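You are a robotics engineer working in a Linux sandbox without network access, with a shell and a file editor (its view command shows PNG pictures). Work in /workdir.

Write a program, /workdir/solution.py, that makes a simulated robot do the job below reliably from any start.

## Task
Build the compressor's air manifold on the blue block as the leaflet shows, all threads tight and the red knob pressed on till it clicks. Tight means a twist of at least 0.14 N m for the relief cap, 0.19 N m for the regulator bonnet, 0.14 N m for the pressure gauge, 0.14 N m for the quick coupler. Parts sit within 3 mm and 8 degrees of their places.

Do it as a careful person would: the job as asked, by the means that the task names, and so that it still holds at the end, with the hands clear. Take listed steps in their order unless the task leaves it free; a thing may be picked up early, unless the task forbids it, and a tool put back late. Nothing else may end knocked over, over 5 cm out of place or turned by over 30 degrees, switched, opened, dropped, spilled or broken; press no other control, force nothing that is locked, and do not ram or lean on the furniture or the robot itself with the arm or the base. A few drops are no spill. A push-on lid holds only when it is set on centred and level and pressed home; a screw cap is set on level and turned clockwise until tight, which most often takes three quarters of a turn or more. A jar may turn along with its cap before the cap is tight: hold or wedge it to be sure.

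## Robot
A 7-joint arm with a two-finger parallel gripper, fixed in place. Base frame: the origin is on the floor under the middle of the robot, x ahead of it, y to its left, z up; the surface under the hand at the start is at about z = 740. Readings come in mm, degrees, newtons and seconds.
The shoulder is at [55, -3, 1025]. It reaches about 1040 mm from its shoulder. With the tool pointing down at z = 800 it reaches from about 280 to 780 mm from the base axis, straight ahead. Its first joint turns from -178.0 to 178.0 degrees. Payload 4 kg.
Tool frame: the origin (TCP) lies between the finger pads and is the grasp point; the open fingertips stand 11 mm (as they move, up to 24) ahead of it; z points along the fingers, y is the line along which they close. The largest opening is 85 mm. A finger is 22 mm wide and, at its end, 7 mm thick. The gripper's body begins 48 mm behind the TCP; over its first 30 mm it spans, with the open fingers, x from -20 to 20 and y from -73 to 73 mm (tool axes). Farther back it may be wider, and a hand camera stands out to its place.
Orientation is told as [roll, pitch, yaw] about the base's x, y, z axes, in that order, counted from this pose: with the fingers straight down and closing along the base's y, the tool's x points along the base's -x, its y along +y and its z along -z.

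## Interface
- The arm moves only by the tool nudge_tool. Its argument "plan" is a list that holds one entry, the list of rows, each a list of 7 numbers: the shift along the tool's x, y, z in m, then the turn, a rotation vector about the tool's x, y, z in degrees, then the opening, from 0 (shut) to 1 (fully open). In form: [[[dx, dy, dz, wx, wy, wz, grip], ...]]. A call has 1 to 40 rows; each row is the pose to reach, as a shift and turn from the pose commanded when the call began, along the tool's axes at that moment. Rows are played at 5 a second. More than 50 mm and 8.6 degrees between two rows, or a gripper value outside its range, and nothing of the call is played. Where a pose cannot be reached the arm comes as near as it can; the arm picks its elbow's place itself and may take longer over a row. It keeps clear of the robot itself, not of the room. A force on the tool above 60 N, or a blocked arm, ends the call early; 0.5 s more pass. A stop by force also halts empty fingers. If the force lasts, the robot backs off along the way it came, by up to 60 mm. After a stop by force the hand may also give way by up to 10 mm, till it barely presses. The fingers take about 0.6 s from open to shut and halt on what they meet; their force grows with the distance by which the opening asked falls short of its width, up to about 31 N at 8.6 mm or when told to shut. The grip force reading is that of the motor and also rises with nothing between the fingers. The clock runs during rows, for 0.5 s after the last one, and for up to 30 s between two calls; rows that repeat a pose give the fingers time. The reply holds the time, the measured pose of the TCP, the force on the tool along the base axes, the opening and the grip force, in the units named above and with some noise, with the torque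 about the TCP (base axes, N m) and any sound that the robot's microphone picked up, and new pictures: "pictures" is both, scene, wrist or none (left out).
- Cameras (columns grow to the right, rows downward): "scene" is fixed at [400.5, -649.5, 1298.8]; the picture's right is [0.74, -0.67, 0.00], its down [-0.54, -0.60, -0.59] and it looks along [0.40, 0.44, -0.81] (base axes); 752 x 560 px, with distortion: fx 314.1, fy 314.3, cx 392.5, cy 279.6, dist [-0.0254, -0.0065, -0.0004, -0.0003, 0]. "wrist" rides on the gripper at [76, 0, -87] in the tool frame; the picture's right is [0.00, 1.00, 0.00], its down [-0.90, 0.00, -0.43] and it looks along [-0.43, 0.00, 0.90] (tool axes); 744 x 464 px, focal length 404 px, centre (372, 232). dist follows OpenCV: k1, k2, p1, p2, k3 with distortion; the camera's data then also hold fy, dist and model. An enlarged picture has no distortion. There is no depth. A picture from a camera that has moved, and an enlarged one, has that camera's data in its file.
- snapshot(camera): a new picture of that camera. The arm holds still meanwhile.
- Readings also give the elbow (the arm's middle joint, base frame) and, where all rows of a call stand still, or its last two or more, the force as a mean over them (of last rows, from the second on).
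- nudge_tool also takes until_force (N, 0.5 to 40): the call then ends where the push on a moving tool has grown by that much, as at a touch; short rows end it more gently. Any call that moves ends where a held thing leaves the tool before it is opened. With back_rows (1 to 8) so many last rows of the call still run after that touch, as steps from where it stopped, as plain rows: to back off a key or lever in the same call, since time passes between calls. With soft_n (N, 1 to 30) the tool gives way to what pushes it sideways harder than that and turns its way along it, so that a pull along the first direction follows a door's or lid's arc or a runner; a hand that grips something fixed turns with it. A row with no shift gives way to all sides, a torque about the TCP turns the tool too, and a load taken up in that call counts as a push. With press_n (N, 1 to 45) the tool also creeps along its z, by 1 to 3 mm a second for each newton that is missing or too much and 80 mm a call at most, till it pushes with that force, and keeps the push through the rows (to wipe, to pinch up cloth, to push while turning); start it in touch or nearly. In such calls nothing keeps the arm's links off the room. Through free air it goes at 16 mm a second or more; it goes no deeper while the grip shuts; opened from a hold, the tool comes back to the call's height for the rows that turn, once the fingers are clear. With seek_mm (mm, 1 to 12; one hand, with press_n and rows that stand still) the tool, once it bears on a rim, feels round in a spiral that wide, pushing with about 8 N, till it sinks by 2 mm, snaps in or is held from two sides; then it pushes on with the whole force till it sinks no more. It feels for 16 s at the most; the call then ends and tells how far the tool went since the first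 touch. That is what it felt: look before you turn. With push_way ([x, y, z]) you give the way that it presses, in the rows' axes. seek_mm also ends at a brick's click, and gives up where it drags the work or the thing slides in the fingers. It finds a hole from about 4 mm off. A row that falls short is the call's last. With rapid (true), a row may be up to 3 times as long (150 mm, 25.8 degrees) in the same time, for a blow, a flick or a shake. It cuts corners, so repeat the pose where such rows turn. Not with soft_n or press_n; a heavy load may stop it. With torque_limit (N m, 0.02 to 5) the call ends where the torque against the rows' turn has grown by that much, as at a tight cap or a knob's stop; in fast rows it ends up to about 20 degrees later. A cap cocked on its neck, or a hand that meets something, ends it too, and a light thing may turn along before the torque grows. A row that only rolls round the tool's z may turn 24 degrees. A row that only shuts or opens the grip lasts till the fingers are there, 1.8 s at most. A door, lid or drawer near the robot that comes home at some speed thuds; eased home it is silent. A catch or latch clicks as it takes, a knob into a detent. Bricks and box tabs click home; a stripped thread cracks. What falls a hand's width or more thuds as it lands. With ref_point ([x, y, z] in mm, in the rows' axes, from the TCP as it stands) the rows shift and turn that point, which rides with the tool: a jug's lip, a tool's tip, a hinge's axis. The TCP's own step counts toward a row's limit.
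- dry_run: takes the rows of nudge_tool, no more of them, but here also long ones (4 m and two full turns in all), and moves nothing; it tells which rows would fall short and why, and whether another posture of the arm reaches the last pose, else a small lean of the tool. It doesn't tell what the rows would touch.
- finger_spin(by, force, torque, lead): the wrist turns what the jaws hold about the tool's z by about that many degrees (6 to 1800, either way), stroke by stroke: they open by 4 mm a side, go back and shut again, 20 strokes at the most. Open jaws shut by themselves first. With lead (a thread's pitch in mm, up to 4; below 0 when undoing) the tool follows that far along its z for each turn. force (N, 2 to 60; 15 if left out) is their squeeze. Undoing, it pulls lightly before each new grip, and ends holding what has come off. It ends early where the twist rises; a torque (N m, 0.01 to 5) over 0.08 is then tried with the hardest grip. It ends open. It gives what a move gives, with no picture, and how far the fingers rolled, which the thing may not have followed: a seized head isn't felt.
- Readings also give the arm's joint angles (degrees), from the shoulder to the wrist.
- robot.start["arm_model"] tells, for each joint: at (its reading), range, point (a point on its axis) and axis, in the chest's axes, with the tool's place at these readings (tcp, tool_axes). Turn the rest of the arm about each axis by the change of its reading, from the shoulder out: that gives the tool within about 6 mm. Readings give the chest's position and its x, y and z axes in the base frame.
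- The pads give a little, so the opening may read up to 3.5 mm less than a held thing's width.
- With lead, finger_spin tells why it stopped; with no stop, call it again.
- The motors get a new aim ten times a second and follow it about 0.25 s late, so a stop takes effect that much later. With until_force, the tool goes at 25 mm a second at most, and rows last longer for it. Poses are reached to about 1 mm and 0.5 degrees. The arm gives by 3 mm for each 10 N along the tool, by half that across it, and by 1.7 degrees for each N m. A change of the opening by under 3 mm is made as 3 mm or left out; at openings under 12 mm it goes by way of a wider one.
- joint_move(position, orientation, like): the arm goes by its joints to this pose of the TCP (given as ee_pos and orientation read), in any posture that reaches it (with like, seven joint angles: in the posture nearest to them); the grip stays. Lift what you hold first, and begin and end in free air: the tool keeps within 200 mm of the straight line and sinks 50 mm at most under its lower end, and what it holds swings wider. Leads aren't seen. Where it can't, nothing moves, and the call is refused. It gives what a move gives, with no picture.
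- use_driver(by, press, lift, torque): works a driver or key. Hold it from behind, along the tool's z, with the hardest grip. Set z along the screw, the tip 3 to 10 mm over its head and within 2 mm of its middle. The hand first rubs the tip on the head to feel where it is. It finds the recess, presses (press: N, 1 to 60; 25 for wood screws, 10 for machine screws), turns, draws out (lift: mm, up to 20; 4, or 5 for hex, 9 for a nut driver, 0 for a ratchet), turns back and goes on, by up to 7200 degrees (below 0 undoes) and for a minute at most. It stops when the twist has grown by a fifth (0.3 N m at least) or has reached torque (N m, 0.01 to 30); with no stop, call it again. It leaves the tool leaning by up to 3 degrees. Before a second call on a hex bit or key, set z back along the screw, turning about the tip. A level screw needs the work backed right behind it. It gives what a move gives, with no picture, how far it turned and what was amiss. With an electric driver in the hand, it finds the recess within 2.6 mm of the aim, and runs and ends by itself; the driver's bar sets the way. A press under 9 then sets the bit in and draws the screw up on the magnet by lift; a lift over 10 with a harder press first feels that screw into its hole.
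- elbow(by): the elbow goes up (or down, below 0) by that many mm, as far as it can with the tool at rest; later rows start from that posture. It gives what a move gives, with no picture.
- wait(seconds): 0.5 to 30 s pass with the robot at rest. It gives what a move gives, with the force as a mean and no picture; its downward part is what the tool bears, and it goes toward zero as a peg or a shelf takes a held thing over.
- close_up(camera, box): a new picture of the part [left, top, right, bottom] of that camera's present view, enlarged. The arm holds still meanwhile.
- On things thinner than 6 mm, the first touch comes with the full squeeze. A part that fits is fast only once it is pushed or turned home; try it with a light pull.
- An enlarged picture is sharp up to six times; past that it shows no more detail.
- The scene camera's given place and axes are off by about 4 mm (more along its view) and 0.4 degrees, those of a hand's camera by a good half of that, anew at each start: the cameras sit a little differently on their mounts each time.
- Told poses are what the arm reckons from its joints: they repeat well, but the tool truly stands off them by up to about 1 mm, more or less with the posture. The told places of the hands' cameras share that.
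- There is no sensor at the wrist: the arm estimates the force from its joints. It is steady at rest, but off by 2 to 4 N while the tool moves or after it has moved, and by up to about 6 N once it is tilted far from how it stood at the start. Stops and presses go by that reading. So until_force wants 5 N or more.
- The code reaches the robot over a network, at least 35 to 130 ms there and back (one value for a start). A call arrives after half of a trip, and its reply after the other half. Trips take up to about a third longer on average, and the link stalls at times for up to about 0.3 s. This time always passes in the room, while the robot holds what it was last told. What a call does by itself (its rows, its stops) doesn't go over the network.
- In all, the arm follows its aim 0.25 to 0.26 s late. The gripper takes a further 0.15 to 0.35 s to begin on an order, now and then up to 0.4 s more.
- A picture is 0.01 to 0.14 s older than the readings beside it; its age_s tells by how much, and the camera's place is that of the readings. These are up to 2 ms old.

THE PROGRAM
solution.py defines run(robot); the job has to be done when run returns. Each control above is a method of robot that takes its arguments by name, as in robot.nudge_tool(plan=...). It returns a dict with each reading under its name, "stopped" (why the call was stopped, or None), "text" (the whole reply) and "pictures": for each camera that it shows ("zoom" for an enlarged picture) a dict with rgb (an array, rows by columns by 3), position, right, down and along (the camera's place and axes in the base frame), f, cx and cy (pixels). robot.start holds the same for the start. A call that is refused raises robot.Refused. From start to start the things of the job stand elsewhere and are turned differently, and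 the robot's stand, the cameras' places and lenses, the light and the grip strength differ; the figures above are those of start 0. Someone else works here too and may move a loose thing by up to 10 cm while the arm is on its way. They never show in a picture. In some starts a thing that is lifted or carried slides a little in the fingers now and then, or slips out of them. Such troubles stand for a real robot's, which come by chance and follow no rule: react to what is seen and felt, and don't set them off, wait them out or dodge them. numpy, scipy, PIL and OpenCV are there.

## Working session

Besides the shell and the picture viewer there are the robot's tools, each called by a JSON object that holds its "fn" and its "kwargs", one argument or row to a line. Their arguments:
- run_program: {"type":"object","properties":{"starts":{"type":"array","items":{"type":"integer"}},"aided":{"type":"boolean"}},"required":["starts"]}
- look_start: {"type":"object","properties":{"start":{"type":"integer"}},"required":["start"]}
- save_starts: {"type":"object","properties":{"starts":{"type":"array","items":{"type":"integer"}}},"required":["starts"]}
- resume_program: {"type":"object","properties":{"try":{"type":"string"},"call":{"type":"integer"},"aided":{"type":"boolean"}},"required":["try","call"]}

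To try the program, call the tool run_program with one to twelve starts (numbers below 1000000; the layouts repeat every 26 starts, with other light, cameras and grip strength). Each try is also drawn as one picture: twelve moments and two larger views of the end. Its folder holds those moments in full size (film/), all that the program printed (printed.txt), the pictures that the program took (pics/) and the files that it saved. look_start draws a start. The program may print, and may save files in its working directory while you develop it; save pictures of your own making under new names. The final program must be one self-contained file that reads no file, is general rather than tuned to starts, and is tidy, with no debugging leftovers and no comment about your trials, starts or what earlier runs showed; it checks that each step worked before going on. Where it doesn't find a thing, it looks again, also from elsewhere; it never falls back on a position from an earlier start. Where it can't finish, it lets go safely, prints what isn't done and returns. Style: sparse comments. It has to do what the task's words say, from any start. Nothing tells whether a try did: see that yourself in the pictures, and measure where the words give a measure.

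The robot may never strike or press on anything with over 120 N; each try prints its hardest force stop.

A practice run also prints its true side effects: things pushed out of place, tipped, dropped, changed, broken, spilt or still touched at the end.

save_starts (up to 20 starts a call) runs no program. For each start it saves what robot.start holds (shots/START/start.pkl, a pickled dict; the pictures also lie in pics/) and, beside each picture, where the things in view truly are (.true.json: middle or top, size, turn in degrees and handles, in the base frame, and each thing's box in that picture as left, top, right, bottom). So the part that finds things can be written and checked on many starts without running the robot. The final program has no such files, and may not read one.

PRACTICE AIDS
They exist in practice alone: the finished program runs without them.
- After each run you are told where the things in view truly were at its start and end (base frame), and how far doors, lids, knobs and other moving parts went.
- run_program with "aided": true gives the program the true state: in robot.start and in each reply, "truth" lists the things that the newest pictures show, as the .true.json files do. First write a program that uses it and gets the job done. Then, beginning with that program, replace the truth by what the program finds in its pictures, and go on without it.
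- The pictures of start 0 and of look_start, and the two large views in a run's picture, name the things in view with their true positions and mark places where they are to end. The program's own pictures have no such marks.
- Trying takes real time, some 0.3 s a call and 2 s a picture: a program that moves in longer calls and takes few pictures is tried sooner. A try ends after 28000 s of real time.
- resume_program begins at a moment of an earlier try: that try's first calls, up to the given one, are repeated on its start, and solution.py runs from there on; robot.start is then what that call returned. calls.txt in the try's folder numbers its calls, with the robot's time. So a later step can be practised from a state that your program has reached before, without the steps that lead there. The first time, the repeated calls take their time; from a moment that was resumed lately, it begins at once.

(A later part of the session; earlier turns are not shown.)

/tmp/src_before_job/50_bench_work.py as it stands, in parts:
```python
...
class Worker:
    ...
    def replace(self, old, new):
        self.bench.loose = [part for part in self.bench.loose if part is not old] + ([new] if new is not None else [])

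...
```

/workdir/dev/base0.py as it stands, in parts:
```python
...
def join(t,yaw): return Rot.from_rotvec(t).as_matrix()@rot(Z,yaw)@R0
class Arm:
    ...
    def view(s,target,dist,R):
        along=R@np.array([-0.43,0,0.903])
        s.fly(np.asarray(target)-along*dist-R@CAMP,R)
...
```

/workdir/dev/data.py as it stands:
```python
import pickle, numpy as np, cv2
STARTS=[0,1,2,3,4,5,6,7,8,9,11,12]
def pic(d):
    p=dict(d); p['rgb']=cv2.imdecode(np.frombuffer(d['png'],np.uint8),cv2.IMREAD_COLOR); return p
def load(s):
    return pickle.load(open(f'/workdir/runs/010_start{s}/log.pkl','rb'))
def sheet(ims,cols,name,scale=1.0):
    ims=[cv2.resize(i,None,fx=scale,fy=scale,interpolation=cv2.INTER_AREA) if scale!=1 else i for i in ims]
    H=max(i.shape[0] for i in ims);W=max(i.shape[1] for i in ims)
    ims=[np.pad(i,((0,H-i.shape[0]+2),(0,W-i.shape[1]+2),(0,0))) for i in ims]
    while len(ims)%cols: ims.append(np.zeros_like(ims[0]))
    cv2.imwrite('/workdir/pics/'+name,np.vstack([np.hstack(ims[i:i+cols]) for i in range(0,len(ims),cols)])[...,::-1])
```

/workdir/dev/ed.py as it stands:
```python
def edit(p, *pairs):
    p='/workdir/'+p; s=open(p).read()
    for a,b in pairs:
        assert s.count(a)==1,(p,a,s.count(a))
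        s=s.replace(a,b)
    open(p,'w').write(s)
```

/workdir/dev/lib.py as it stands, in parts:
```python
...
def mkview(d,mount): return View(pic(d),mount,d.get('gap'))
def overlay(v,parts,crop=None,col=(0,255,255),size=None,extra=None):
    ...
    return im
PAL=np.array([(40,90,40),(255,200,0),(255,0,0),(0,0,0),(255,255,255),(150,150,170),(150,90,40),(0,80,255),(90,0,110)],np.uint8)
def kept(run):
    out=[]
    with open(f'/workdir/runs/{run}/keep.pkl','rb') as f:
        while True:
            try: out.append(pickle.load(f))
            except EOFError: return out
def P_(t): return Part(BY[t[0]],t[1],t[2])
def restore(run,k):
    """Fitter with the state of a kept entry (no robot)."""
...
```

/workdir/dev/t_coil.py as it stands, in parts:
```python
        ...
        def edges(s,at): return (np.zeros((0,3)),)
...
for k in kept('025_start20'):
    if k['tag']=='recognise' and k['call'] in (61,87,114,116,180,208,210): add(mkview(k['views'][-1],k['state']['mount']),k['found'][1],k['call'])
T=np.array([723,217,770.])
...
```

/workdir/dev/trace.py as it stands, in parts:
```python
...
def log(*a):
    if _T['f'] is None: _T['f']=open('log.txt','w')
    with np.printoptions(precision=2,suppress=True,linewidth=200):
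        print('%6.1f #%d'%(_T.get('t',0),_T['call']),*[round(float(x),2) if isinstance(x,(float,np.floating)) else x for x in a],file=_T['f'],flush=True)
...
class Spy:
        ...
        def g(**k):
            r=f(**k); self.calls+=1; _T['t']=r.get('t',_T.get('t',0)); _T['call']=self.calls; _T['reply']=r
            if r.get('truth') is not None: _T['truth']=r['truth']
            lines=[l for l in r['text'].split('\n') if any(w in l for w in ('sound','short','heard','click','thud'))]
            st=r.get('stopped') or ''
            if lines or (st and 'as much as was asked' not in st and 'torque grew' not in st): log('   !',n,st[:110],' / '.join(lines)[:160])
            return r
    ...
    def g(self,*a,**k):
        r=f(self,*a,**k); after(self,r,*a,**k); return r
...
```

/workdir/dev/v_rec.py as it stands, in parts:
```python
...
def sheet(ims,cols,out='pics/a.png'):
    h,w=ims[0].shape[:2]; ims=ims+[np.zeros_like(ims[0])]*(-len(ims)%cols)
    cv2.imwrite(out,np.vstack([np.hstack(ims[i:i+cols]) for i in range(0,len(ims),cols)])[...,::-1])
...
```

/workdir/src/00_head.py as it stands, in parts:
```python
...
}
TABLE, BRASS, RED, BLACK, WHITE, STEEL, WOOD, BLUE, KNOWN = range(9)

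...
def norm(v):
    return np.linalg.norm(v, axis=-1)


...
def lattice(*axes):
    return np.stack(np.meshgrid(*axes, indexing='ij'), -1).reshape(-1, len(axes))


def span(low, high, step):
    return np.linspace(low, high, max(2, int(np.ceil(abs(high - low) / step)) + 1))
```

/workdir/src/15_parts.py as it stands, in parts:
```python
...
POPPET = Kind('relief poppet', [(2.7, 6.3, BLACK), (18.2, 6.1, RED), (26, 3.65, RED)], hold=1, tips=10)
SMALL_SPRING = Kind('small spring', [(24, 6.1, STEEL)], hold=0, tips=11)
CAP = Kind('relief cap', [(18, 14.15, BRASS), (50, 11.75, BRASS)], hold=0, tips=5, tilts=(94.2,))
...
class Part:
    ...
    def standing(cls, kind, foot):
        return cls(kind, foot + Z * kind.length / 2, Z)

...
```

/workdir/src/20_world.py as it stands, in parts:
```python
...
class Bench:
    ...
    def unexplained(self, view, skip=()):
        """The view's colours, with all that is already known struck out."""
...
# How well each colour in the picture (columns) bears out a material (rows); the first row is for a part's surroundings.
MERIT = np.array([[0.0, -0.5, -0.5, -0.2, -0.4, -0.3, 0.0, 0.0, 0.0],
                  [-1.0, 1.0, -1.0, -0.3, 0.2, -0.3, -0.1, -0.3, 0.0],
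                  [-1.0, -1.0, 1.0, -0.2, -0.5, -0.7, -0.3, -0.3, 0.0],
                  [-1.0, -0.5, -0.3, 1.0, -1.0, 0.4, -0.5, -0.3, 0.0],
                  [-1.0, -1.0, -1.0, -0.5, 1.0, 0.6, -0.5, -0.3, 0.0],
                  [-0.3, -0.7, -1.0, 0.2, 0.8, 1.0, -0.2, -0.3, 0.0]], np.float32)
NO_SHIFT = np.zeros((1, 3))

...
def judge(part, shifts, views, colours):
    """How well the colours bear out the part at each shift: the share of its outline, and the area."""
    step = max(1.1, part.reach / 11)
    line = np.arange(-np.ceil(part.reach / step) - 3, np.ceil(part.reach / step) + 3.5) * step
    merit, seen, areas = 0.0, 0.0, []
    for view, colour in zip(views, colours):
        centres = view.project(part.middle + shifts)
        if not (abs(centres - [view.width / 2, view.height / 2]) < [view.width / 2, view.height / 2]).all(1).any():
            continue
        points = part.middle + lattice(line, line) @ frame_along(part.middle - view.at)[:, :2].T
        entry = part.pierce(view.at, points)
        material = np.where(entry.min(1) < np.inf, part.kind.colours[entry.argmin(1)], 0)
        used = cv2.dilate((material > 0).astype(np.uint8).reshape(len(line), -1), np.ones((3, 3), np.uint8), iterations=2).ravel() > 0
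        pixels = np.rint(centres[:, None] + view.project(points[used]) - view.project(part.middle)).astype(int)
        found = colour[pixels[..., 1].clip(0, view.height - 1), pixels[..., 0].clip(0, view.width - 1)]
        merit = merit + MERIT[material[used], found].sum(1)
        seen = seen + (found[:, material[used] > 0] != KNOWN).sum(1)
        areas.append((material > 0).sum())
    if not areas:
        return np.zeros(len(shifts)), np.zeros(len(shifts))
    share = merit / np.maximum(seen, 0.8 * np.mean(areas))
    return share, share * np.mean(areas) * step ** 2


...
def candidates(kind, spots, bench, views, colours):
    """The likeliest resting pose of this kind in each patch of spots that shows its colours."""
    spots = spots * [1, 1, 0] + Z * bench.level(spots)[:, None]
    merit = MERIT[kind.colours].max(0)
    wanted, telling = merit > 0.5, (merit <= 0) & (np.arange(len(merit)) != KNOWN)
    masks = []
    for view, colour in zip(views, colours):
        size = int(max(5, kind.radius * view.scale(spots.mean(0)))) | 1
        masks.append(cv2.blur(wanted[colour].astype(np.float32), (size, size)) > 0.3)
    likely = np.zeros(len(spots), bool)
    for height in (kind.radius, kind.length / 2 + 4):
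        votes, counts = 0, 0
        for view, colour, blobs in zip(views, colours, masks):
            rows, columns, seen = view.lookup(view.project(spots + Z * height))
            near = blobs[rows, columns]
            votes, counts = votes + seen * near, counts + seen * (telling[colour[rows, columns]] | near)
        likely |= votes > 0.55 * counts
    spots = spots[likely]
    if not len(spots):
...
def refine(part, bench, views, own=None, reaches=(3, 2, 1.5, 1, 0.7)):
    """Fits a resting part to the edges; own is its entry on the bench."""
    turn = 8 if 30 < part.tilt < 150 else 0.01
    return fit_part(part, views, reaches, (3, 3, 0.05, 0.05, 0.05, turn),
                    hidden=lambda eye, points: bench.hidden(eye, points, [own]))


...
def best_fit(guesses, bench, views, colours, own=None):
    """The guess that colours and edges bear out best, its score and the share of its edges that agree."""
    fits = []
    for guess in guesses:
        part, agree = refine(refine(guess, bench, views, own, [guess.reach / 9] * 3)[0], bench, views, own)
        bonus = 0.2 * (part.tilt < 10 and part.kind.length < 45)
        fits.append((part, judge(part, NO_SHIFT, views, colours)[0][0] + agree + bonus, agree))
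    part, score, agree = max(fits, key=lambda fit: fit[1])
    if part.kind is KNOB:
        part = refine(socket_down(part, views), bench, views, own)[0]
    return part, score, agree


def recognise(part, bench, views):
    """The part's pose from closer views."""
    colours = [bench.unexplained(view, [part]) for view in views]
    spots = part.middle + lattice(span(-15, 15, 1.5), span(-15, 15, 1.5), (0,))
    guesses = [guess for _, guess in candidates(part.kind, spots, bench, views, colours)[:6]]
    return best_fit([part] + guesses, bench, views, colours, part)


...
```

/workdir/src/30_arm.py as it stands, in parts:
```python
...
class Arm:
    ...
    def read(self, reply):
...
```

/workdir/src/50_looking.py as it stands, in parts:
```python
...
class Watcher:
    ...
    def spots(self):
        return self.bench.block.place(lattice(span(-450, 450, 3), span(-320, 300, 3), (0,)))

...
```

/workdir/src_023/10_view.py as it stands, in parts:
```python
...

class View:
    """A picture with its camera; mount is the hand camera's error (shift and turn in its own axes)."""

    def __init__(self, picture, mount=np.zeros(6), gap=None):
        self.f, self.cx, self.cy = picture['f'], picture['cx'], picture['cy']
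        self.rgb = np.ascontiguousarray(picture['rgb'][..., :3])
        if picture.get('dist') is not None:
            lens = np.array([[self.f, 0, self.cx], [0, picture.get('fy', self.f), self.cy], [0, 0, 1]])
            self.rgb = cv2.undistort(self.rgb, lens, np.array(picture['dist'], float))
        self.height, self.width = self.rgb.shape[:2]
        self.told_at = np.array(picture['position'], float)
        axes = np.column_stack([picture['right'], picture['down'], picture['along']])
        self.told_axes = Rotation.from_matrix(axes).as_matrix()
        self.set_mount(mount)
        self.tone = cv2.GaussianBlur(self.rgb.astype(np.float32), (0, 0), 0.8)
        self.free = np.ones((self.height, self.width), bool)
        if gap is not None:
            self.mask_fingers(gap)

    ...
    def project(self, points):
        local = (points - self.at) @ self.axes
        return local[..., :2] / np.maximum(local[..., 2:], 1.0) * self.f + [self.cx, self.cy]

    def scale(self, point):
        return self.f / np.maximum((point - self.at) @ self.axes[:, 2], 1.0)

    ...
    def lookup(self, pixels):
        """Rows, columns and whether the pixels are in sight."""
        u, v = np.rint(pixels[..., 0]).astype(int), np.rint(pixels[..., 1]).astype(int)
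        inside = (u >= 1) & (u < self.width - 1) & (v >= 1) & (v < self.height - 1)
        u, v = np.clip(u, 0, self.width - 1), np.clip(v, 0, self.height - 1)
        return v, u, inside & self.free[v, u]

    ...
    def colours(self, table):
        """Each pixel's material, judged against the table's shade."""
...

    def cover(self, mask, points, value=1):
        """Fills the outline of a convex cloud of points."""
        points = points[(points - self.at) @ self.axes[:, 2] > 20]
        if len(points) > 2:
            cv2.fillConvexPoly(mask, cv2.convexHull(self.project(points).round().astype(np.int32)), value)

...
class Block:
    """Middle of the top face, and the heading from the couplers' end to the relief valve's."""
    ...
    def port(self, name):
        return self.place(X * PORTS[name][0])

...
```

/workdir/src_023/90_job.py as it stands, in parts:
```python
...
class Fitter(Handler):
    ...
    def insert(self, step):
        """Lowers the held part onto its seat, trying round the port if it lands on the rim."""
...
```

View /workdir/pics/a.png

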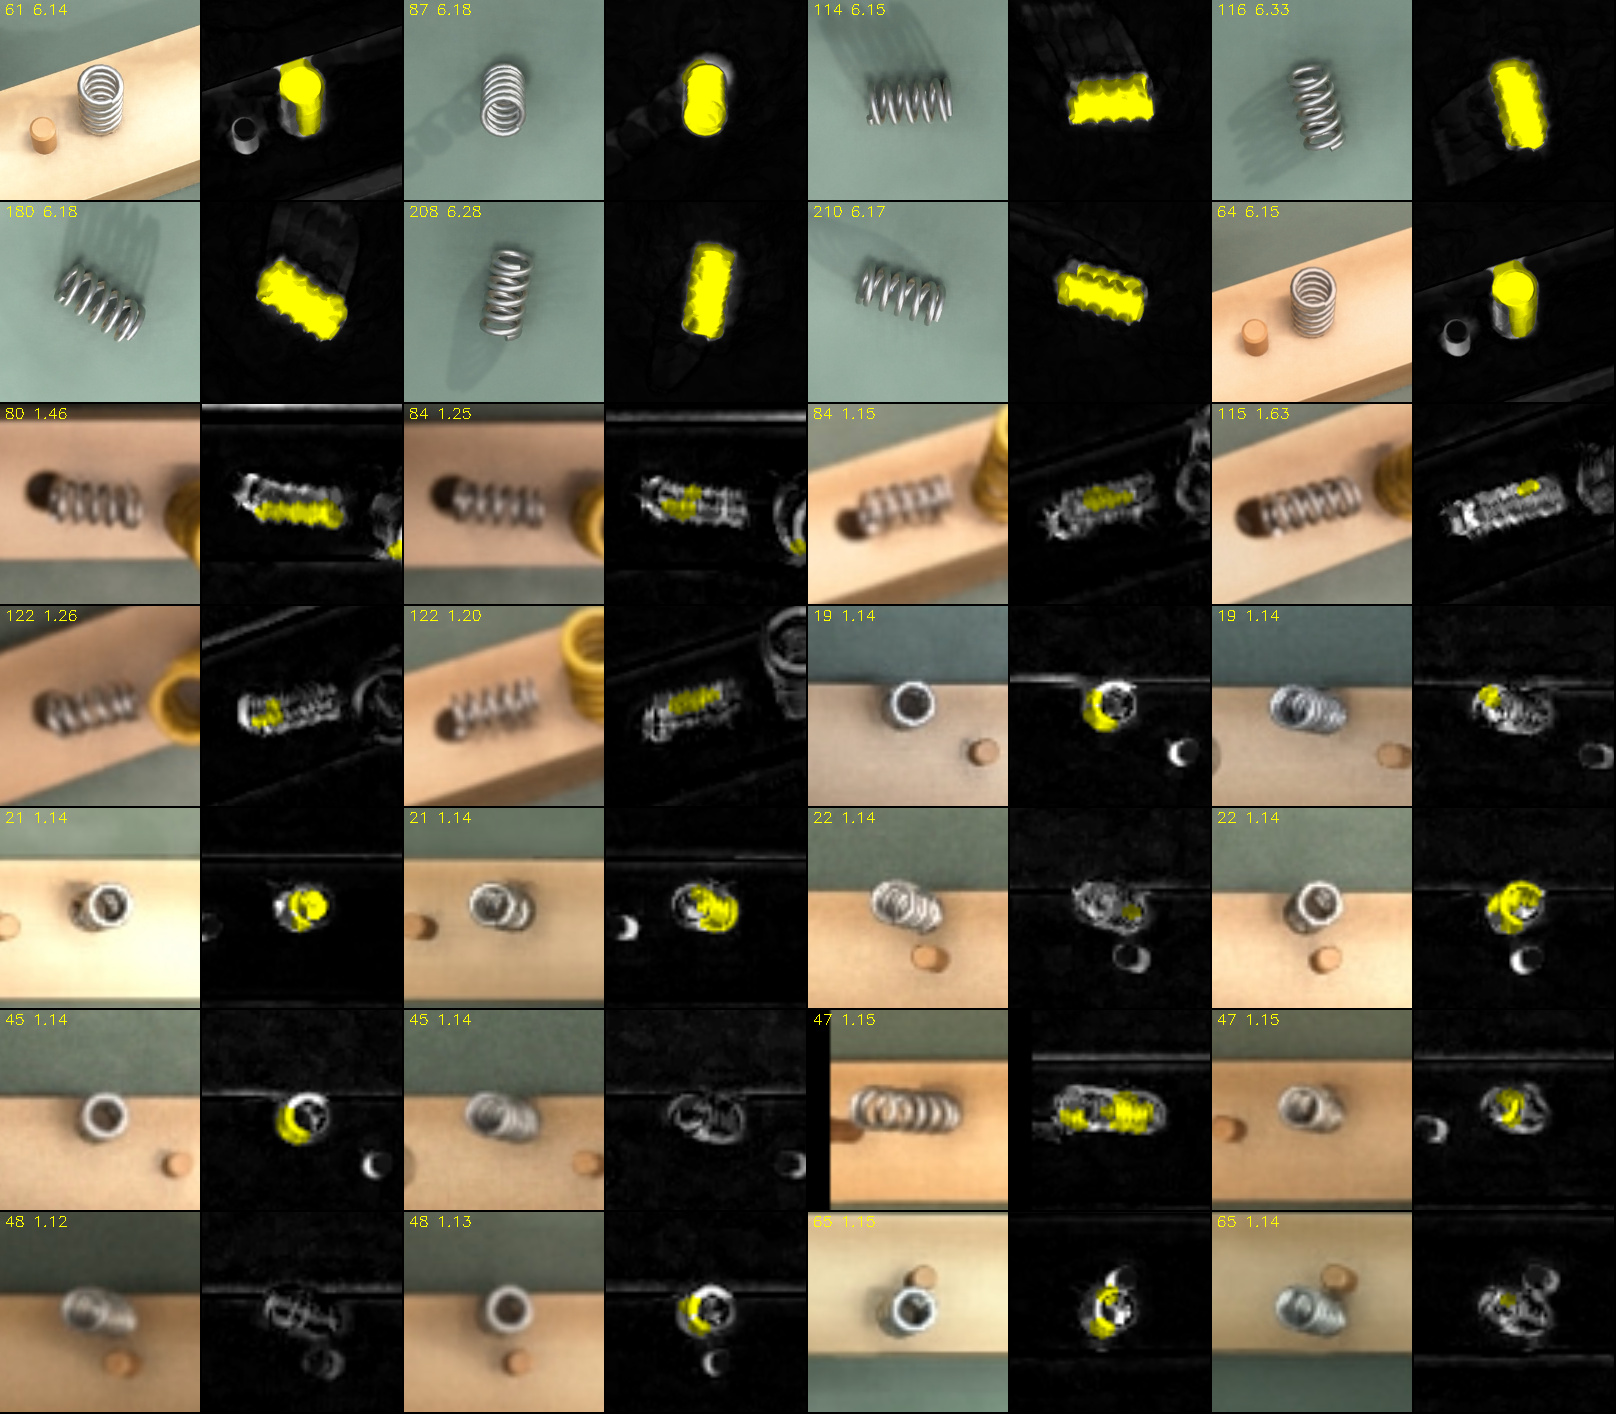

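```bash
cd /workdir && cp -r src src_025
python3 - <<'EOF'
import sys; sys.path.insert(0,'dev')
from ed import edit
edit('src/00_head.py',("TABLE, BRASS, RED, BLACK, WHITE, STEEL, WOOD, BLUE, KNOWN = range(9)","TABLE, BRASS, RED, BLACK, WHITE, STEEL, COIL, WOOD, BLUE, KNOWN = range(10)"))
edit('src/10_view.py',("        self.free = np.ones((self.height, self.width), bool)\n","        self.free, self.stripes = np.ones((self.height, self.width), bool), {}\n"),
("    def cover(self, mask, points, value=1):",'''    def striped(self, point):
        """Where the picture has stripes as fine as the small spring's coils at this point."""
        size = int(max(7, P['k'] * self.scale(point))) | 1
        if size not in self.stripes:
            light = np.log(cv2.GaussianBlur(self.rgb.mean(-1, dtype=np.float32), (0, 0), max(0.5, size / 40)) + 6)
            wide, narrow = (cv2.getStructuringElement(cv2.MORPH_ELLIPSE, (int(k) | 1,) * 2) for k in (size, P['o'] * size))
            ripple = cv2.morphologyEx(light, cv2.MORPH_CLOSE, wide) - cv2.morphologyEx(light, cv2.MORPH_OPEN, wide)
            rough = ripple > np.interp(size, (7, 25), (P['t0'], P['t1']))
            self.stripes[size] = cv2.morphologyEx(rough.astype(np.uint8), cv2.MORPH_OPEN, narrow) > 0
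        return self.stripes[size]

    def cover(self, mask, points, value=1):'''),
("class View:","P = dict(k=5.5, o=0.7, t0=0.09, t1=0.22)\nclass View:"))
edit('src/15_parts.py',("[(24, 6.1, STEEL)]","[(24, 6.1, COIL)]"))
edit('src/20_world.py',('''MERIT = np.array([[0.0, -0.5, -0.5, -0.2, -0.4, -0.3, 0.0, 0.0, 0.0],
                  [-1.0, 1.0, -1.0, -0.3, 0.2, -0.3, -0.1, -0.3, 0.0],
                  [-1.0, -1.0, 1.0, -0.2, -0.5, -0.7, -0.3, -0.3, 0.0],
                  [-1.0, -0.5, -0.3, 1.0, -1.0, 0.4, -0.5, -0.3, 0.0],
                  [-1.0, -1.0, -1.0, -0.5, 1.0, 0.6, -0.5, -0.3, 0.0],
                  [-0.3, -0.7, -1.0, 0.2, 0.8, 1.0, -0.2, -0.3, 0.0]], np.float32)
''','''MERIT = np.array([[0.0, -0.5, -0.5, -0.2, -0.4, -0.3, -0.5, 0.0, 0.0, 0.0],
                  [-1.0, 1.0, -1.0, -0.3, 0.2, -0.3, 0.0, -0.1, -0.3, 0.0],
                  [-1.0, -1.0, 1.0, -0.2, -0.5, -0.7, 0.0, -0.3, -0.3, 0.0],
                  [-1.0, -0.5, -0.3, 1.0, -1.0, 0.4, 0.0, -0.5, -0.3, 0.0],
                  [-1.0, -1.0, -1.0, -0.5, 1.0, 0.6, 0.0, -0.5, -0.3, 0.0],
                  [-0.3, -0.7, -1.0, 0.2, 0.8, 1.0, 0.0, -0.2, -0.3, 0.0],
                  [-0.5, -0.7, -1.0, 0.0, 0.2, 0.3, 1.0, -0.3, -0.3, 0.0]], np.float32)
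# What each colour counts as where it is striped: the wire, or what shows between the coils.
STRIPED = np.array([COIL, BRASS, RED, COIL, COIL, COIL, COIL, COIL, BLUE, KNOWN], np.uint8)
'''),
('''        found = colour[pixels[..., 1].clip(0, view.height - 1), pixels[..., 0].clip(0, view.width - 1)]
''','''        pixels = pixels[..., 1].clip(0, view.height - 1), pixels[..., 0].clip(0, view.width - 1)
        found = colour[pixels]
        if part.kind is SMALL_SPRING:
            found = np.where(view.striped(part.middle)[pixels], STRIPED[found], found)
'''),
('''        size = int(max(5, kind.radius * view.scale(spots.mean(0)))) | 1
''','''        size = int(max(5, kind.radius * view.scale(spots.mean(0)))) | 1
        if kind is SMALL_SPRING:
            colour = np.where(view.striped(spots.mean(0)), STRIPED[colour], colour)
'''))
s=open('dev/lib.py').read().replace("(150,150,170),(150,90,40)","(150,150,170),(0,255,255),(150,90,40)"); open('dev/lib.py','w').write(s)
EOF
cat dev/t_survey.py | head -30; grep -l "small spring" runs/02[2-5]*/log.txt | xargs grep -c "SEARCH small" | grep -v ":0"; ls runs | grep -E "^02[0-9]" | tr '\n' ' '
```

```text
import sys,glob,os,time,json; sys.path.insert(0,'/workdir/dev')
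from lib import *
def truth(s):
    return json.load(open(f'/workdir/shots/{s}/pics/000_scene.true.json'))['things']
def world(run):
    f=f'/tmp/w_{run}.pkl'
    k=pickle.load(open(f'/workdir/runs/{run}/keep.pkl','rb'))
    while k['tag']!='survey': k=[x for x in kept(run) if x['tag']=='survey'][0]
    views=[mkview(d,k['state']['mount']) for d in k['views']]
    if not os.path.exists(f):
        b0=Block(*k['state']['block']); t0=time.time(); b=search_block(b0,views); t=time.time()-t0
        wrong=fit_block(Block(b.place(X*15),b.yaw),views,np.zeros(6),(3,2,1),mount_slack=(2.5,.3))[2]
        b,m,ag=fit_block(b,views,np.zeros(6),(3,2,1),mount_slack=(2.5,.3))
        print(run,'block',(b.centre-b0.centre).round(1),'agree %.2f wrong %.2f %.1fs'%(ag,wrong,t))
        if norm(b.centre-b0.centre)<10: b,m=b0,k['state']['mount']
        pickle.dump((b.centre,b.yaw,m),open(f,'wb'))
    c,y,m=pickle.load(open(f,'rb'))
    for v in views: v.set_mount(m)
    return Bench(Block(c,y),views),views
if __name__=='__main__':
  for run in sys.argv[1:]:
    B,V=world(run); T=truth(int(run.split('start')[1])%26); t0=time.time()
    spots=B.block.place(lattice(span(-450,450,3),span(-320,300,3),(0,)))
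    add_parts(KINDS,spots,B,V); out=[]
    for p in B.loose:
        ok=[t for t in T if t['name']==p.kind.name and norm(np.array(t['centre'])-p.middle)<8]
        sh=judge(p,NO_SHIFT,V,[B.unexplained(v,[p]) for v in V])[0][0]; ag=refine(p,B,V,p)[1]
        if not ok or ag<0.5 or sh<0.4 or abs(ok[0]['tilt']-p.tilt)>10: out.append('%s%s s%.2f a%.2f'%('' if ok else 'FALSE ',p.kind.name[-9:],sh,ag)+(' tilt %d/%d'%(ok[0]['tilt'],p.tilt) if ok and abs(ok[0]['tilt']-p.tilt)>10 else ''))
    miss=list(KINDS); [miss.remove(p.kind) for p in B.loose]
    print(run[4:],'%.0fs'%(time.time()-t0),'|'.join(out),'MISSING %s'%[k.name for k in miss] if miss else '',flush=True)
runs/025_start20/log.txt:4
runs/025_start46/log.txt:14
020_start26 020_start27 020_start28 020_start29 020_start30 020_start31 020_start32 020_start33 020_start34 020_start36 020_start37 020_start9 022_start30 022_start33 022_start36 022_start37 022_start38 022_start52 022_start53 022_start54 022_start55 022_start57 022_start58 022_start9 023_start13 023_start14 023_start15 023_start16 023_start17 023_start18 023_start39 023_start40 023_start41 023_start42 023_start43 023_start44 025_start19 025_start20 025_start21 025_start22 025_start45 025_start46 025_start47 025_start48 025_start54 025_start65 025_start70 025_start96 
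```

```bash
cd /workdir && cat > dev/t_coil2.py <<'EOF'
import sys,time,os; sys.path.insert(0,'/workdir/dev')
from lib import *
import lib
lib.P.update(eval(os.environ.get('PP','{}')))
def test(run,k,T,lab):
    w=restore(run,k); b=w.bench; b.loose=[q for q in b.loose if q.kind is not SMALL_SPRING]
    V=[mkview(d,k['state']['mount']) for d in k['views']]
    if not any(v.lookup(v.project(T[None]))[2][0] for v in V): return
    C=[b.unexplained(v) for v in V]; t0=time.time()
    spots=w.spots(); spots=spots[np.any([v.lookup(v.project(spots))[2] for v in V],0)]
    c=candidates(SMALL_SPRING,spots,b,V,C)
    sh=lambda p:judge(p,NO_SHIFT,V,C)[0][0]
    good=[(a,p) for a,p in c if norm(p.middle-T)<12]; bad=[(a,p) for a,p in c if norm(p.middle-T)>=25]
    f=lambda L:'%4.0f s%.2f t%3.0f'%(L[0][0],sh(L[0][1]),L[0][1].tilt) if L else '   -'
    print(lab,len(V),'true',f(good),' false',f(bad),((bad[0][1].middle-b.block.centre)@b.block.axes).round() if bad else '','%.1fs'%(time.time()-t0),flush=True)
for run in sys.argv[1:]:
    if run[0]=='s':
        run=run[1:]; K=kept(run)
        for k in K:
            if k['tag']!='stock': continue
            if run.endswith('46') and 70<k['call']<145: test(run,k,np.array([723,217,770.]),f"{run} #{k['call']}")
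            if run.endswith('20') and 105<k['call']<175: test(run,k,[x for x in K if x['call']==178][0]['found'][1],f"{run} #{k['call']}")
        continue
    k=[x for x in kept(run) if x['tag']=='survey'][0]
    T=[p[1] for p in k['state']['loose'] if p[0]=='small spring']
    if T: test(run,k,T[0],run)
EOF
cat dev/par.sh; dev/par.sh dev/t_coil2.py s025_start46 s025_start20 $(ls runs | grep -E "^02[35]") 2>&1 | sort
```

```text
#!/bin/bash
# par.sh script args... : splits the args over two processes
s=$1; shift; a=("$@"); h=$(( (${#a[@]}+1)/2 ))
export OMP_NUM_THREADS=1 OPENBLAS_NUM_THREADS=1
python3 $s "${a[@]:0:h}" > /tmp/p1.txt 2>&1 & python3 $s "${a[@]:h}" > /tmp/p2.txt 2>&1; wait; cat /tmp/p1.txt /tmp/p2.txt
023_start13 8 true  169 s0.66 t  0  false   12 s0.21 t 90 [117.  66. -30.] 1.9s
023_start14 8 true  257 s0.75 t  0  false   39 s0.30 t  0 [ 123. -134.    0.] 1.9s
023_start15 8 true  265 s0.77 t  0  false  108 s0.63 t  0 [-129.  -92.  -24.] 1.5s
023_start16 8 true  183 s0.69 t  0  false   11 s0.20 t 90 [-201.  114.  -30.] 1.7s
023_start17 8 true  109 s0.54 t  0  false   37 s0.33 t 90 [ 78. -50. -30.] 1.7s
023_start18 8 true  173 s0.67 t  0  false    -  1.2s
023_start39 8 true  226 s0.76 t  0  false   12 s0.21 t  0 [147.  63. -24.] 2.4s
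023_start40 8 true  196 s0.70 t  0  false   31 s0.27 t  0 [ 120. -134.    0.] 1.7s
023_start41 8 true  252 s0.75 t  0  false  102 s0.63 t  0 [-129.  -92.  -24.] 1.6s
023_start42 8 true  159 s0.64 t  0  false   17 s0.34 t  0 [-243.  150.  -24.] 1.7s
023_start43 8 true  198 s0.72 t  0  false   56 s0.44 t 90 [-357. -107.  -30.] 2.4s
023_start44 8 true  144 s0.61 t  0  false    -  1.2s
025_start19 8 true  198 s0.66 t  0  false    -  1.8s
025_start20 #111 2 true  189 s0.81 t 90  false    -  0.2s
025_start20 #117 1 true  226 s0.84 t 90  false    -  0.2s
025_start20 #121 2 true  169 s0.73 t 90  false    -  0.2s
025_start20 #146 8 true  171 s0.75 t 90  false    -  0.9s
025_start20 #171 8 true  186 s0.78 t 90  false    -  1.1s
025_start20 8 true  307 s0.83 t  0  false    -  1.3s
025_start21 8 true  257 s0.76 t  0  false    -  2.0s
025_start22 8 true  254 s0.80 t  0  false   43 s0.32 t  0 [ 144. -134.    0.] 1.7s
025_start45 8 true  162 s0.61 t  0  false    -  1.5s
025_start46 #104 1 true  204 s0.81 t 90  false    -  0.2s
025_start46 #112 2 true  177 s0.62 t 90  false    -  0.4s
025_start46 #115 1 true  240 s0.71 t  0  false    -  0.1s
025_start46 #118 1 true  168 s0.74 t 90  false    -  0.3s
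025_start46 #122 2 true  145 s0.70 t 90  false   19 s0.24 t 90 [-90.  93. -30.] 0.5s
025_start46 #126 1 true  216 s0.77 t  0  false    -  0.1s
025_start46 #130 2 true  199 s0.82 t 90  false   18 s0.26 t 90 [  30. -134.  -30.] 0.4s
025_start46 #138 1 true  190 s0.80 t 90  false    -  0.2s
025_start46 #143 2 true  147 s0.67 t 90  false   37 s0.34 t 90 [ 267. -146.  -30.] 0.5s
025_start46 #80 1 true  158 s0.71 t 90  false   25 s0.33 t  0 [ 174. -239.  -24.] 0.3s
025_start46 #84 2 true  174 s0.76 t 90  false    -  0.4s
025_start46 8 true  250 s0.75 t  0  false    -  1.4s
025_start47 8 true  281 s0.79 t  0  false    -  2.1s
025_start48 8 true  126 s0.57 t  0  false    -  1.6s
025_start54 8 true  193 s0.70 t  0  false    -  1.8s
025_start65 8 true  219 s0.69 t  0  false    -  1.6s
025_start70 8 true  198 s0.72 t  0  false    -  1.5s
025_start96 8 true  112 s0.52 t  0  false    -  1.3s
```

```bash
cd /workdir && cat > dev/t_coil3.py <<'EOF'
import sys,time,os; sys.path.insert(0,'/workdir/dev')
from lib import *
import lib
for run in sys.argv[1:]:
    K=kept(run); out=[]
    for k in K:
        if k['tag']=='recognise' and k['part'][0]=='small spring':
            w=restore(run,k); b=w.bench; p=[q for q in b.loose if q.kind is SMALL_SPRING][0]
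            V=[mkview(d,k['state']['mount']) for d in k['views']]
            C=[b.unexplained(v,[p]) for v in V]
            spots=p.middle+lattice(span(-15,15,1.5),span(-15,15,1.5),(0,))
            G=[p]+[g for _,g in candidates(p.kind,spots,b,V,C)[:6]]
            r=[best_fit(g,b,V,C,p) if g else (None,0,0) for g in ([g for g in G if g.tilt<10],[g for g in G if 30<g.tilt<150])]
            f,s,a=recognise(p,b,V)
            out.append('#%d(%d) t%.0f %.2f/%.2f [up %.2f ly %.2f] d%.1f'%(k['call'],len(V),f.tilt,s,a,r[0][1],r[1][1],norm(f.middle-k['found'][1])))
        elif k['tag']=='hover' and k['part'][0]=='small spring':
            w=restore(run,k); b=w.bench; p=[q for q in b.loose if q.kind is SMALL_SPRING][0]; v=mkview(k['view'],k['state']['mount'])
            seen,ag=refine(p,b,[v],p,(2,1.5,1,.7,.5))
            out.append('hover %.2f/%.2f'%(judge(seen,NO_SHIFT,[v],[b.unexplained(v,[p])])[0][0],ag))
        elif k['tag']=='held' and k['part'][0]=='small spring':
            v=mkview(k['view'],k['state']['mount']); out.append('held %.2f'%judge(P_(k['steady']),NO_SHIFT,[v],[v.colours(k['state']['shade'])])[0][0])
        elif k['tag']=='on_port' and k['step'][0]=='small spring':
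            v=mkview(k['view'],k['state']['mount']); B=Block(k['block'],k['state']['block'][1]); C=[v.colours(k['state']['shade'])]
            out.append('port '+' '.join('%.2f'%judge(Part.standing(SMALL_SPRING,B.port('relief')+Z*(23.9+r)),NO_SHIFT,[v],C)[0][0] for r in (0,3,6,9)))
    print(run[4:],' | '.join(out),flush=True)
EOF
dev/par.sh dev/t_coil3.py $(ls runs | grep -E "^025") 023_start13 023_start14 023_start15 023_start16 2>&1 | sort
```

```text
start13 #60(1) t0 1.66/0.78 [up 1.66 ly 1.03] d0.4 | #62(2) t0 1.91/0.83 [up 1.91 ly 1.00] d0.0 | hover 0.69/0.93 | held 0.91 | port 0.70 0.62 0.47 0.36
start14 #61(1) t0 1.75/0.87 [up 1.75 ly 0.75] d0.1 | #65(2) t0 1.87/0.89 [up 1.87 ly 0.87] d0.4 | hover 0.39/0.84 | held 0.84 | #93(1) t0 1.77/0.76 [up 1.77 ly 1.24] d0.4 | hover 0.87/0.82 | held 0.84 | port 0.72 0.64 0.54 0.43
start15 #79(1) t0 2.11/0.97 [up 2.11 ly 1.13] d0.0 | hover 0.87/0.96 | held 0.90 | port 0.61 0.58 0.47 0.36
start16 #62(1) t0 1.97/0.91 [up 1.97 ly 1.03] d0.0 | #65(2) t0 1.91/0.86 [up 1.91 ly 0.99] d0.0 | hover 0.85/0.95 | held 0.76 | port 0.62 0.64 0.57 0.48
start19 #63(1) t0 2.08/0.95 [up 2.08 ly 1.26] d0.0 | hover 0.73/0.91 | held 0.89 | #90(1) t0 1.90/0.81 [up 1.90 ly 1.12] d0.1 | hover 0.87/0.96 | held 0.78 | port 0.66 0.66 0.57 0.46 | port 0.34 0.34 0.27 0.23
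start20 #61(1) t0 1.96/0.95 [up 1.96 ly 1.23] d0.0 | hover 0.64/0.87 | held 0.93 | #87(1) t0 1.86/0.84 [up 1.86 ly 1.03] d0.7 | hover 0.79/0.77 | #114(1) t90 1.27/0.51 [up 1.05 ly 1.27] d0.1 | #116(2) t90 1.37/0.56 [up 1.13 ly 1.37] d7.7 | #123(1) t90 -0.12/0.22 [up 0.00 ly -0.12] d3.2 | #178(1) t90 1.63/0.73 [up 1.43 ly 1.63] d0.1 | #180(2) t90 1.55/0.66 [up 1.29 ly 1.55] d0.0 | hover 0.84/0.66 | held 0.84 | #208(1) t0 1.47/0.57 [up 1.47 ly 1.28] d1.9 | #210(2) t90 1.40/0.58 [up 1.29 ly 1.40] d6.6 | hover 0.33/0.54 | #227(1) t90 1.40/0.60 [up 1.12 ly 1.40] d2.3 | #229(2) t0 1.35/0.59 [up 1.35 ly 1.17] d0.1 | hover 0.48/0.51 | #249(1) t90 1.56/0.67 [up 1.14 ly 1.56] d2.3 | #251(2) t90 1.53/0.65 [up 1.26 ly 1.53] d1.2 | hover 0.82/0.70 | held 0.80 | #277(1) t90 1.69/0.79 [up 1.64 ly 1.69] d0.0 | #280(2) t90 1.50/0.65 [up 1.24 ly 1.50] d0.2 | hover 0.93/0.86 | held 0.89 | #307(1) t0 1.85/0.77 [up 1.85 ly 1.06] d0.9 | hover 0.82/0.87 | held 0.84 | port 0.74 0.68 0.58 0.45
start21 #69(1) t0 2.06/0.99 [up 2.06 ly 1.12] d0.1 | hover 0.91/0.92 | held 0.93 | port 0.77 0.66 0.55 0.45
start22 #59(1) t0 1.89/0.97 [up 1.89 ly 1.01] d0.5 | hover 0.82/0.95 | held 0.90 | port 0.72 0.63 0.50 0.39
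start45 #63(1) t0 1.97/0.89 [up 1.97 ly 1.29] d0.0 | hover 0.62/0.92 | held 0.87 | #90(1) t0 1.96/0.84 [up 1.96 ly 1.12] d0.1 | hover 0.82/0.96 | held 0.79 | port 0.59 0.60 0.51 0.42
start46 #64(1) t0 1.90/0.95 [up 1.90 ly 1.04] d0.0 | hover -0.30/0.00 | #76(1) t0 -0.04/0.04 [up -0.04 ly 0.00] d18.1 | #79(2) t0 -0.07/0.01 [up -0.07 ly 0.00] d0.3 | #86(1) t90 0.64/0.63 [up 0.00 ly 0.64] d0.0 | #88(2) t90 0.37/0.33 [up 0.00 ly 0.37] d16.5 | #92(1) t90 0.64/0.65 [up 0.00 ly 0.64] d1.0 | #95(2) t90 0.57/0.57 [up 0.00 ly 0.57] d0.2 | #103(1) t90 -0.10/0.02 [up 0.00 ly -0.10] d1.1 | #114(1) t90 -0.05/0.41 [up 0.00 ly -0.05] d0.1 | #117(1) t0 -0.11/0.04 [up -0.11 ly 0.00] d0.1 | #125(1) t0 0.45/0.26 [up 0.45 ly 0.00] d0.5 | #137(1) t90 0.20/0.16 [up 0.00 ly 0.20] d0.7 | #146(1) t90 0.64/0.65 [up 0.00 ly 0.64] d0.3 | #148(2) t90 0.41/0.39 [up 0.00 ly 0.41] d11.3 | #151(1) t90 0.64/0.63 [up 0.00 ly 0.64] d0.3 | #153(2) t90 0.66/0.64 [up 0.00 ly 0.66] d0.2 | #160(1) t90 0.65/0.65 [up 0.00 ly 0.65] d0.3 | #162(2) t90 0.24/0.33 [up 0.00 ly 0.24] d6.2 | #165(1) t0 0.30/0.15 [up 0.30 ly 0.00] d0.5 | #172(1) t0 0.26/0.12 [up 0.26 ly 0.00] d0.6 | #199(1) t90 0.69/0.62 [up 0.00 ly 0.69] d0.9 | #201(2) t90 0.50/0.40 [up 0.00 ly 0.50] d3.2 | #208(1) t90 0.64/0.65 [up 0.00 ly 0.64] d1.0 | #210(2) t90 0.65/0.66 [up 0.00 ly 0.65] d0.6 | #218(1) t90 0.65/0.67 [up 0.00 ly 0.65] d0.8 | #220(2) t90 0.37/0.36 [up 0.00 ly 0.37] d7.6 | #291(1) t0 0.33/0.31 [up 0.33 ly 0.00] d15.2 | #294(2) t0 0.30/0.32 [up 0.30 ly 0.00] d15.1 | #298(1) t0 0.16/0.04 [up 0.16 ly 0.00] d13.3 | #301(2) t0 0.06/0.01 [up 0.06 ly 0.00] d13.4 | #309(1) t0 -0.16/0.07 [up -0.16 ly 0.00] d1.2 | #317(1) t0 0.45/0.27 [up 0.45 ly 0.00] d0.1 | #344(1) t0 0.08/0.00 [up 0.08 ly 0.00] d6.1 | #346(2) t0 0.13/0.04 [up 0.13 ly 0.00] d7.2
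start47 #65(1) t0 2.02/0.95 [up 2.02 ly 1.12] d0.0 | hover 0.87/0.96 | held 0.91 | port 0.77 0.62 0.48 0.40
start48 #62(1) t0 1.84/0.90 [up 1.84 ly 0.89] d0.0 | hover 0.83/0.96 | held 0.90 | port 0.67 0.60 0.49 0.37
start54 #91(1) t0 1.92/0.82 [up 1.92 ly 1.18] d0.0 | hover 0.86/0.91 | held 0.81 | port 0.72 0.64 0.58 0.48 | port 0.10 0.17 0.09 0.04
start65 #65(1) t0 1.64/0.80 [up 1.64 ly 0.88] d0.0 | #67(2) t0 1.84/0.85 [up 1.84 ly 0.95] d0.0 | hover 0.73/0.92 | held 0.86 | port 0.68 0.69 0.63 0.49
start70 #65(1) t0 1.50/0.88 [up 1.50 ly 0.71] d0.0 | hover 0.82/0.97 | held 0.81 | port 0.65 0.54 0.45 0.34
start96 #62(1) t0 1.67/0.97 [up 1.67 ly 0.72] d0.0 | hover 0.78/0.96 | held 0.86 | port 0.60 0.55 0.42 0.32 | port -0.19 -0.18 -0.17 -0.19
```

```bash
cd /workdir && cat > dev/t_coil4.py <<'EOF'
import sys,time,os; sys.path.insert(0,'/workdir/dev')
from lib import *
run='025_start20'; K=kept(run); ims=[]
for k in K:
    if k['tag']=='recognise' and k['part'][0]=='small spring' and k['call'] in (116,180,210,229,251,280):
        w=restore(run,k); b=w.bench; p=[q for q in b.loose if q.kind is SMALL_SPRING][0]
        V=[mkview(d,k['state']['mount']) for d in k['views']]
        C=[b.unexplained(v,[p]) for v in V]
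        spots=p.middle+lattice(span(-15,15,1.5),span(-15,15,1.5),(0,))
        G=[g for _,g in candidates(p.kind,spots,b,V,C)[:6] if 30<g.tilt<150]
        f,s,a=best_fit(G,b,V,C,p)
        print(k['call'],[round(float(judge(g,NO_SHIFT,V,C)[0][0]),2) for g in G],s-a,a)
        for v in V:
            ims.append(overlay(v,[f],crop=22,size=300,extra=G[0].edges(v.at)[0]))
            v.rgb=np.where(v.striped(f.middle)[...,None],v.rgb,v.rgb//3); ims.append(overlay(v,[f],crop=22,size=300))
sheet(ims,4,'a.png',0.8)
EOF
python3 dev/t_coil4.py
```

```text
116 [0.82] 0.8057692601130559 0.562874251497006
180 [0.89] 0.8853080713353451 0.6428571428571429
210 [0.82, 0.23] 0.8201970443349753 0.5769230769230769
229 [0.85, 0.24] 0.6758453811424365 0.4945054945054945
251 [0.86, 0.26] 0.8790753960899483 0.6483516483516484
280 [0.82, 0.41] 0.8365617433414044 0.6648351648351648
```

View /workdir/pics/a.png

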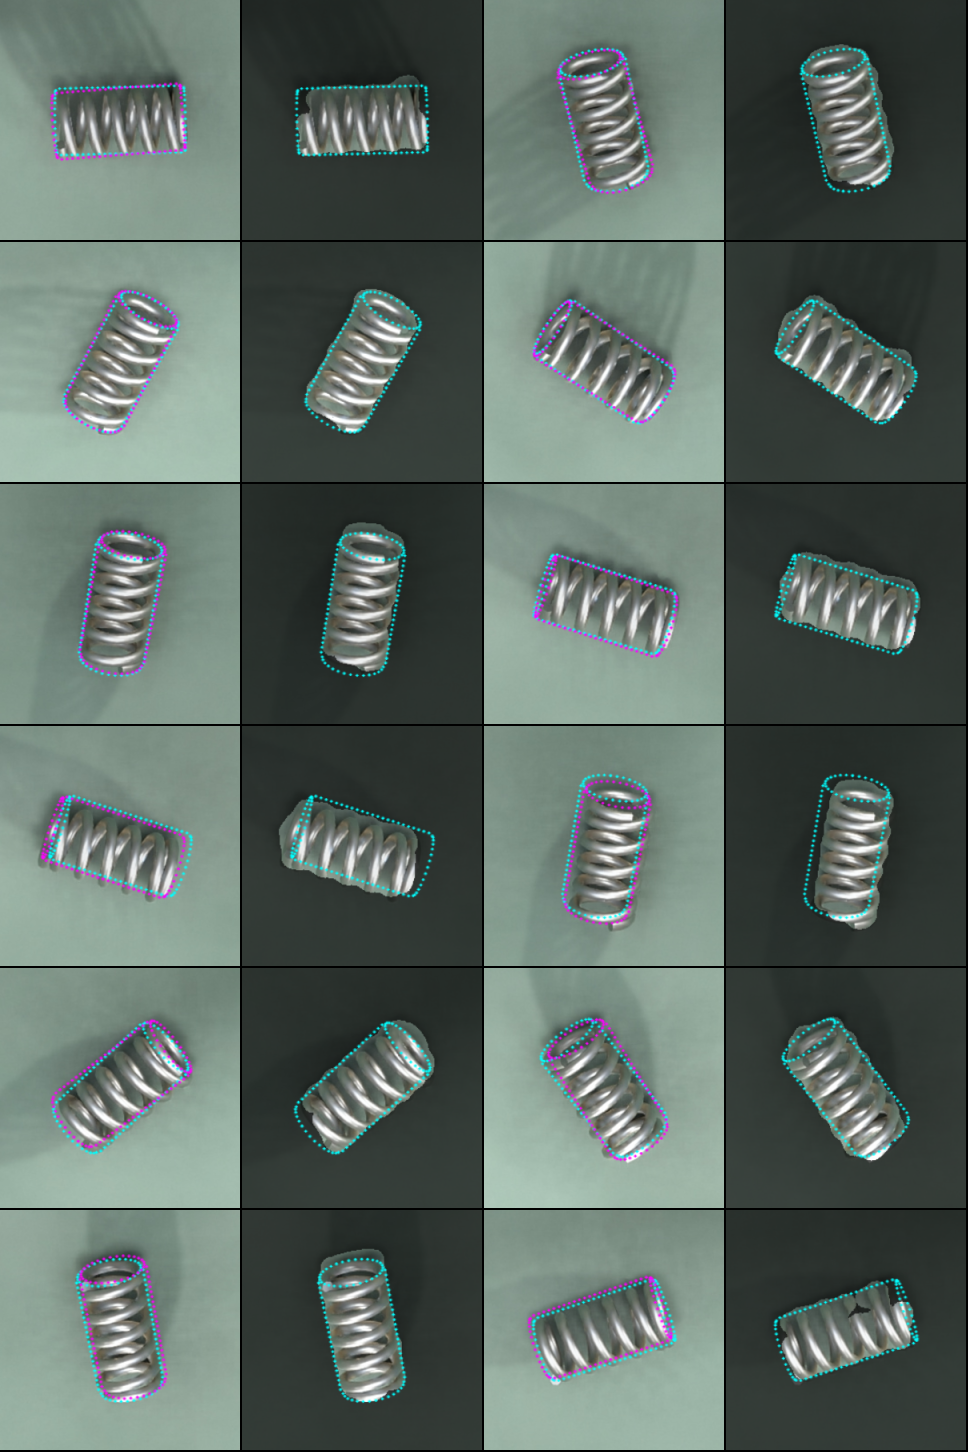

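```bash
cd /workdir && python3 - <<'EOF'
import sys; sys.path.insert(0,'dev')
from ed import edit
edit('src/20_world.py',('''        part, agree = refine(refine(guess, bench, views, own, [guess.reach / 9] * 3)[0], bench, views, own)
        bonus = 0.2 * (part.tilt < 10 and part.kind.length < 45)
''','''        # The small spring's coils lie too close for a wide search of edges, and fit an upright outline from any side.
        coiled = guess.kind is SMALL_SPRING
        part = refine(guess, bench, views, own, [guess.reach / 9] * 3)[0]
        part, agree = refine(part, bench, views, own, (3, 2, 1.5, 1, 0.7)[3 * coiled:])
        bonus = (-0.1 if coiled else 0.2) * (part.tilt < 10 and part.kind.length < 45)
'''))
EOF
dev/par.sh dev/t_coil3.py 025_start20 025_start19 025_start70 025_start65 025_start96 023_start13 023_start14 023_start16 2>&1 | sort
```

```text
start13 #60(1) t180 1.68/0.97 [up 1.58 ly 1.06] d0.1 | #62(2) t180 1.68/0.81 [up 1.59 ly 0.99] d0.1 | hover 0.69/0.93 | held 0.91 | port 0.70 0.62 0.47 0.36
start14 #61(1) t0 1.47/0.87 [up 1.47 ly 0.79] d0.1 | #65(2) t180 1.63/0.85 [up 1.53 ly 0.85] d0.8 | hover 0.39/0.84 | held 0.84 | #93(1) t180 1.53/0.74 [up 1.45 ly 1.28] d0.0 | hover 0.87/0.82 | held 0.84 | port 0.72 0.64 0.54 0.43
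start16 #62(1) t180 1.71/0.89 [up 1.61 ly 1.03] d0.7 | #65(2) t180 1.69/0.84 [up 1.59 ly 1.01] d0.2 | hover 0.85/0.95 | held 0.76 | port 0.62 0.64 0.57 0.48
start19 #63(1) t180 1.88/0.93 [up 1.78 ly 1.24] d0.7 | hover 0.73/0.91 | held 0.89 | #90(1) t180 1.71/0.80 [up 1.61 ly 1.12] d2.7 | hover 0.87/0.96 | held 0.78 | port 0.66 0.66 0.57 0.46 | port 0.34 0.34 0.27 0.23
start20 #61(1) t180 1.76/0.96 [up 1.66 ly 1.22] d0.0 | hover 0.64/0.87 | held 0.93 | #87(1) t180 1.71/0.81 [up 1.61 ly 1.01] d1.6 | hover 0.79/0.77 | #114(1) t90 1.29/0.54 [up 0.81 ly 1.29] d0.1 | #116(2) t90 1.36/0.55 [up 0.86 ly 1.36] d7.7 | #123(1) t90 -0.12/0.22 [up 0.00 ly -0.12] d3.2 | #178(1) t90 1.67/0.75 [up 1.06 ly 1.67] d0.1 | #180(2) t90 1.55/0.66 [up 0.98 ly 1.55] d0.0 | hover 0.84/0.66 | held 0.84 | #208(1) t180 1.38/0.59 [up 1.28 ly 1.33] d1.7 | #210(2) t90 1.41/0.58 [up 1.01 ly 1.41] d6.4 | hover 0.33/0.54 | #227(1) t90 1.44/0.64 [up 0.89 ly 1.44] d2.3 | #229(2) t90 1.22/0.49 [up 1.04 ly 1.22] d6.9 | hover 0.48/0.51 | #249(1) t90 1.60/0.70 [up 0.85 ly 1.60] d2.3 | #251(2) t90 1.54/0.66 [up 1.02 ly 1.54] d1.2 | hover 0.82/0.70 | held 0.80 | #277(1) t90 1.65/0.76 [up 1.32 ly 1.65] d0.0 | #280(2) t90 1.44/0.63 [up 0.98 ly 1.44] d0.7 | hover 0.93/0.86 | held 0.89 | #307(1) t0 1.45/0.77 [up 1.45 ly 1.06] d0.3 | hover 0.82/0.87 | held 0.84 | port 0.74 0.68 0.58 0.45
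start65 #65(1) t180 1.48/0.84 [up 1.38 ly 0.93] d0.1 | #67(2) t180 1.66/0.88 [up 1.56 ly 0.94] d0.1 | hover 0.73/0.92 | held 0.86 | port 0.68 0.69 0.63 0.49
start70 #65(1) t180 1.24/0.75 [up 1.21 ly 0.76] d1.0 | hover 0.82/0.97 | held 0.81 | port 0.65 0.54 0.45 0.34
start96 #62(1) t0 1.22/0.86 [up 1.22 ly 0.72] d1.1 | hover 0.78/0.96 | held 0.86 | port 0.60 0.55 0.42 0.32 | port -0.19 -0.18 -0.17 -0.19
```

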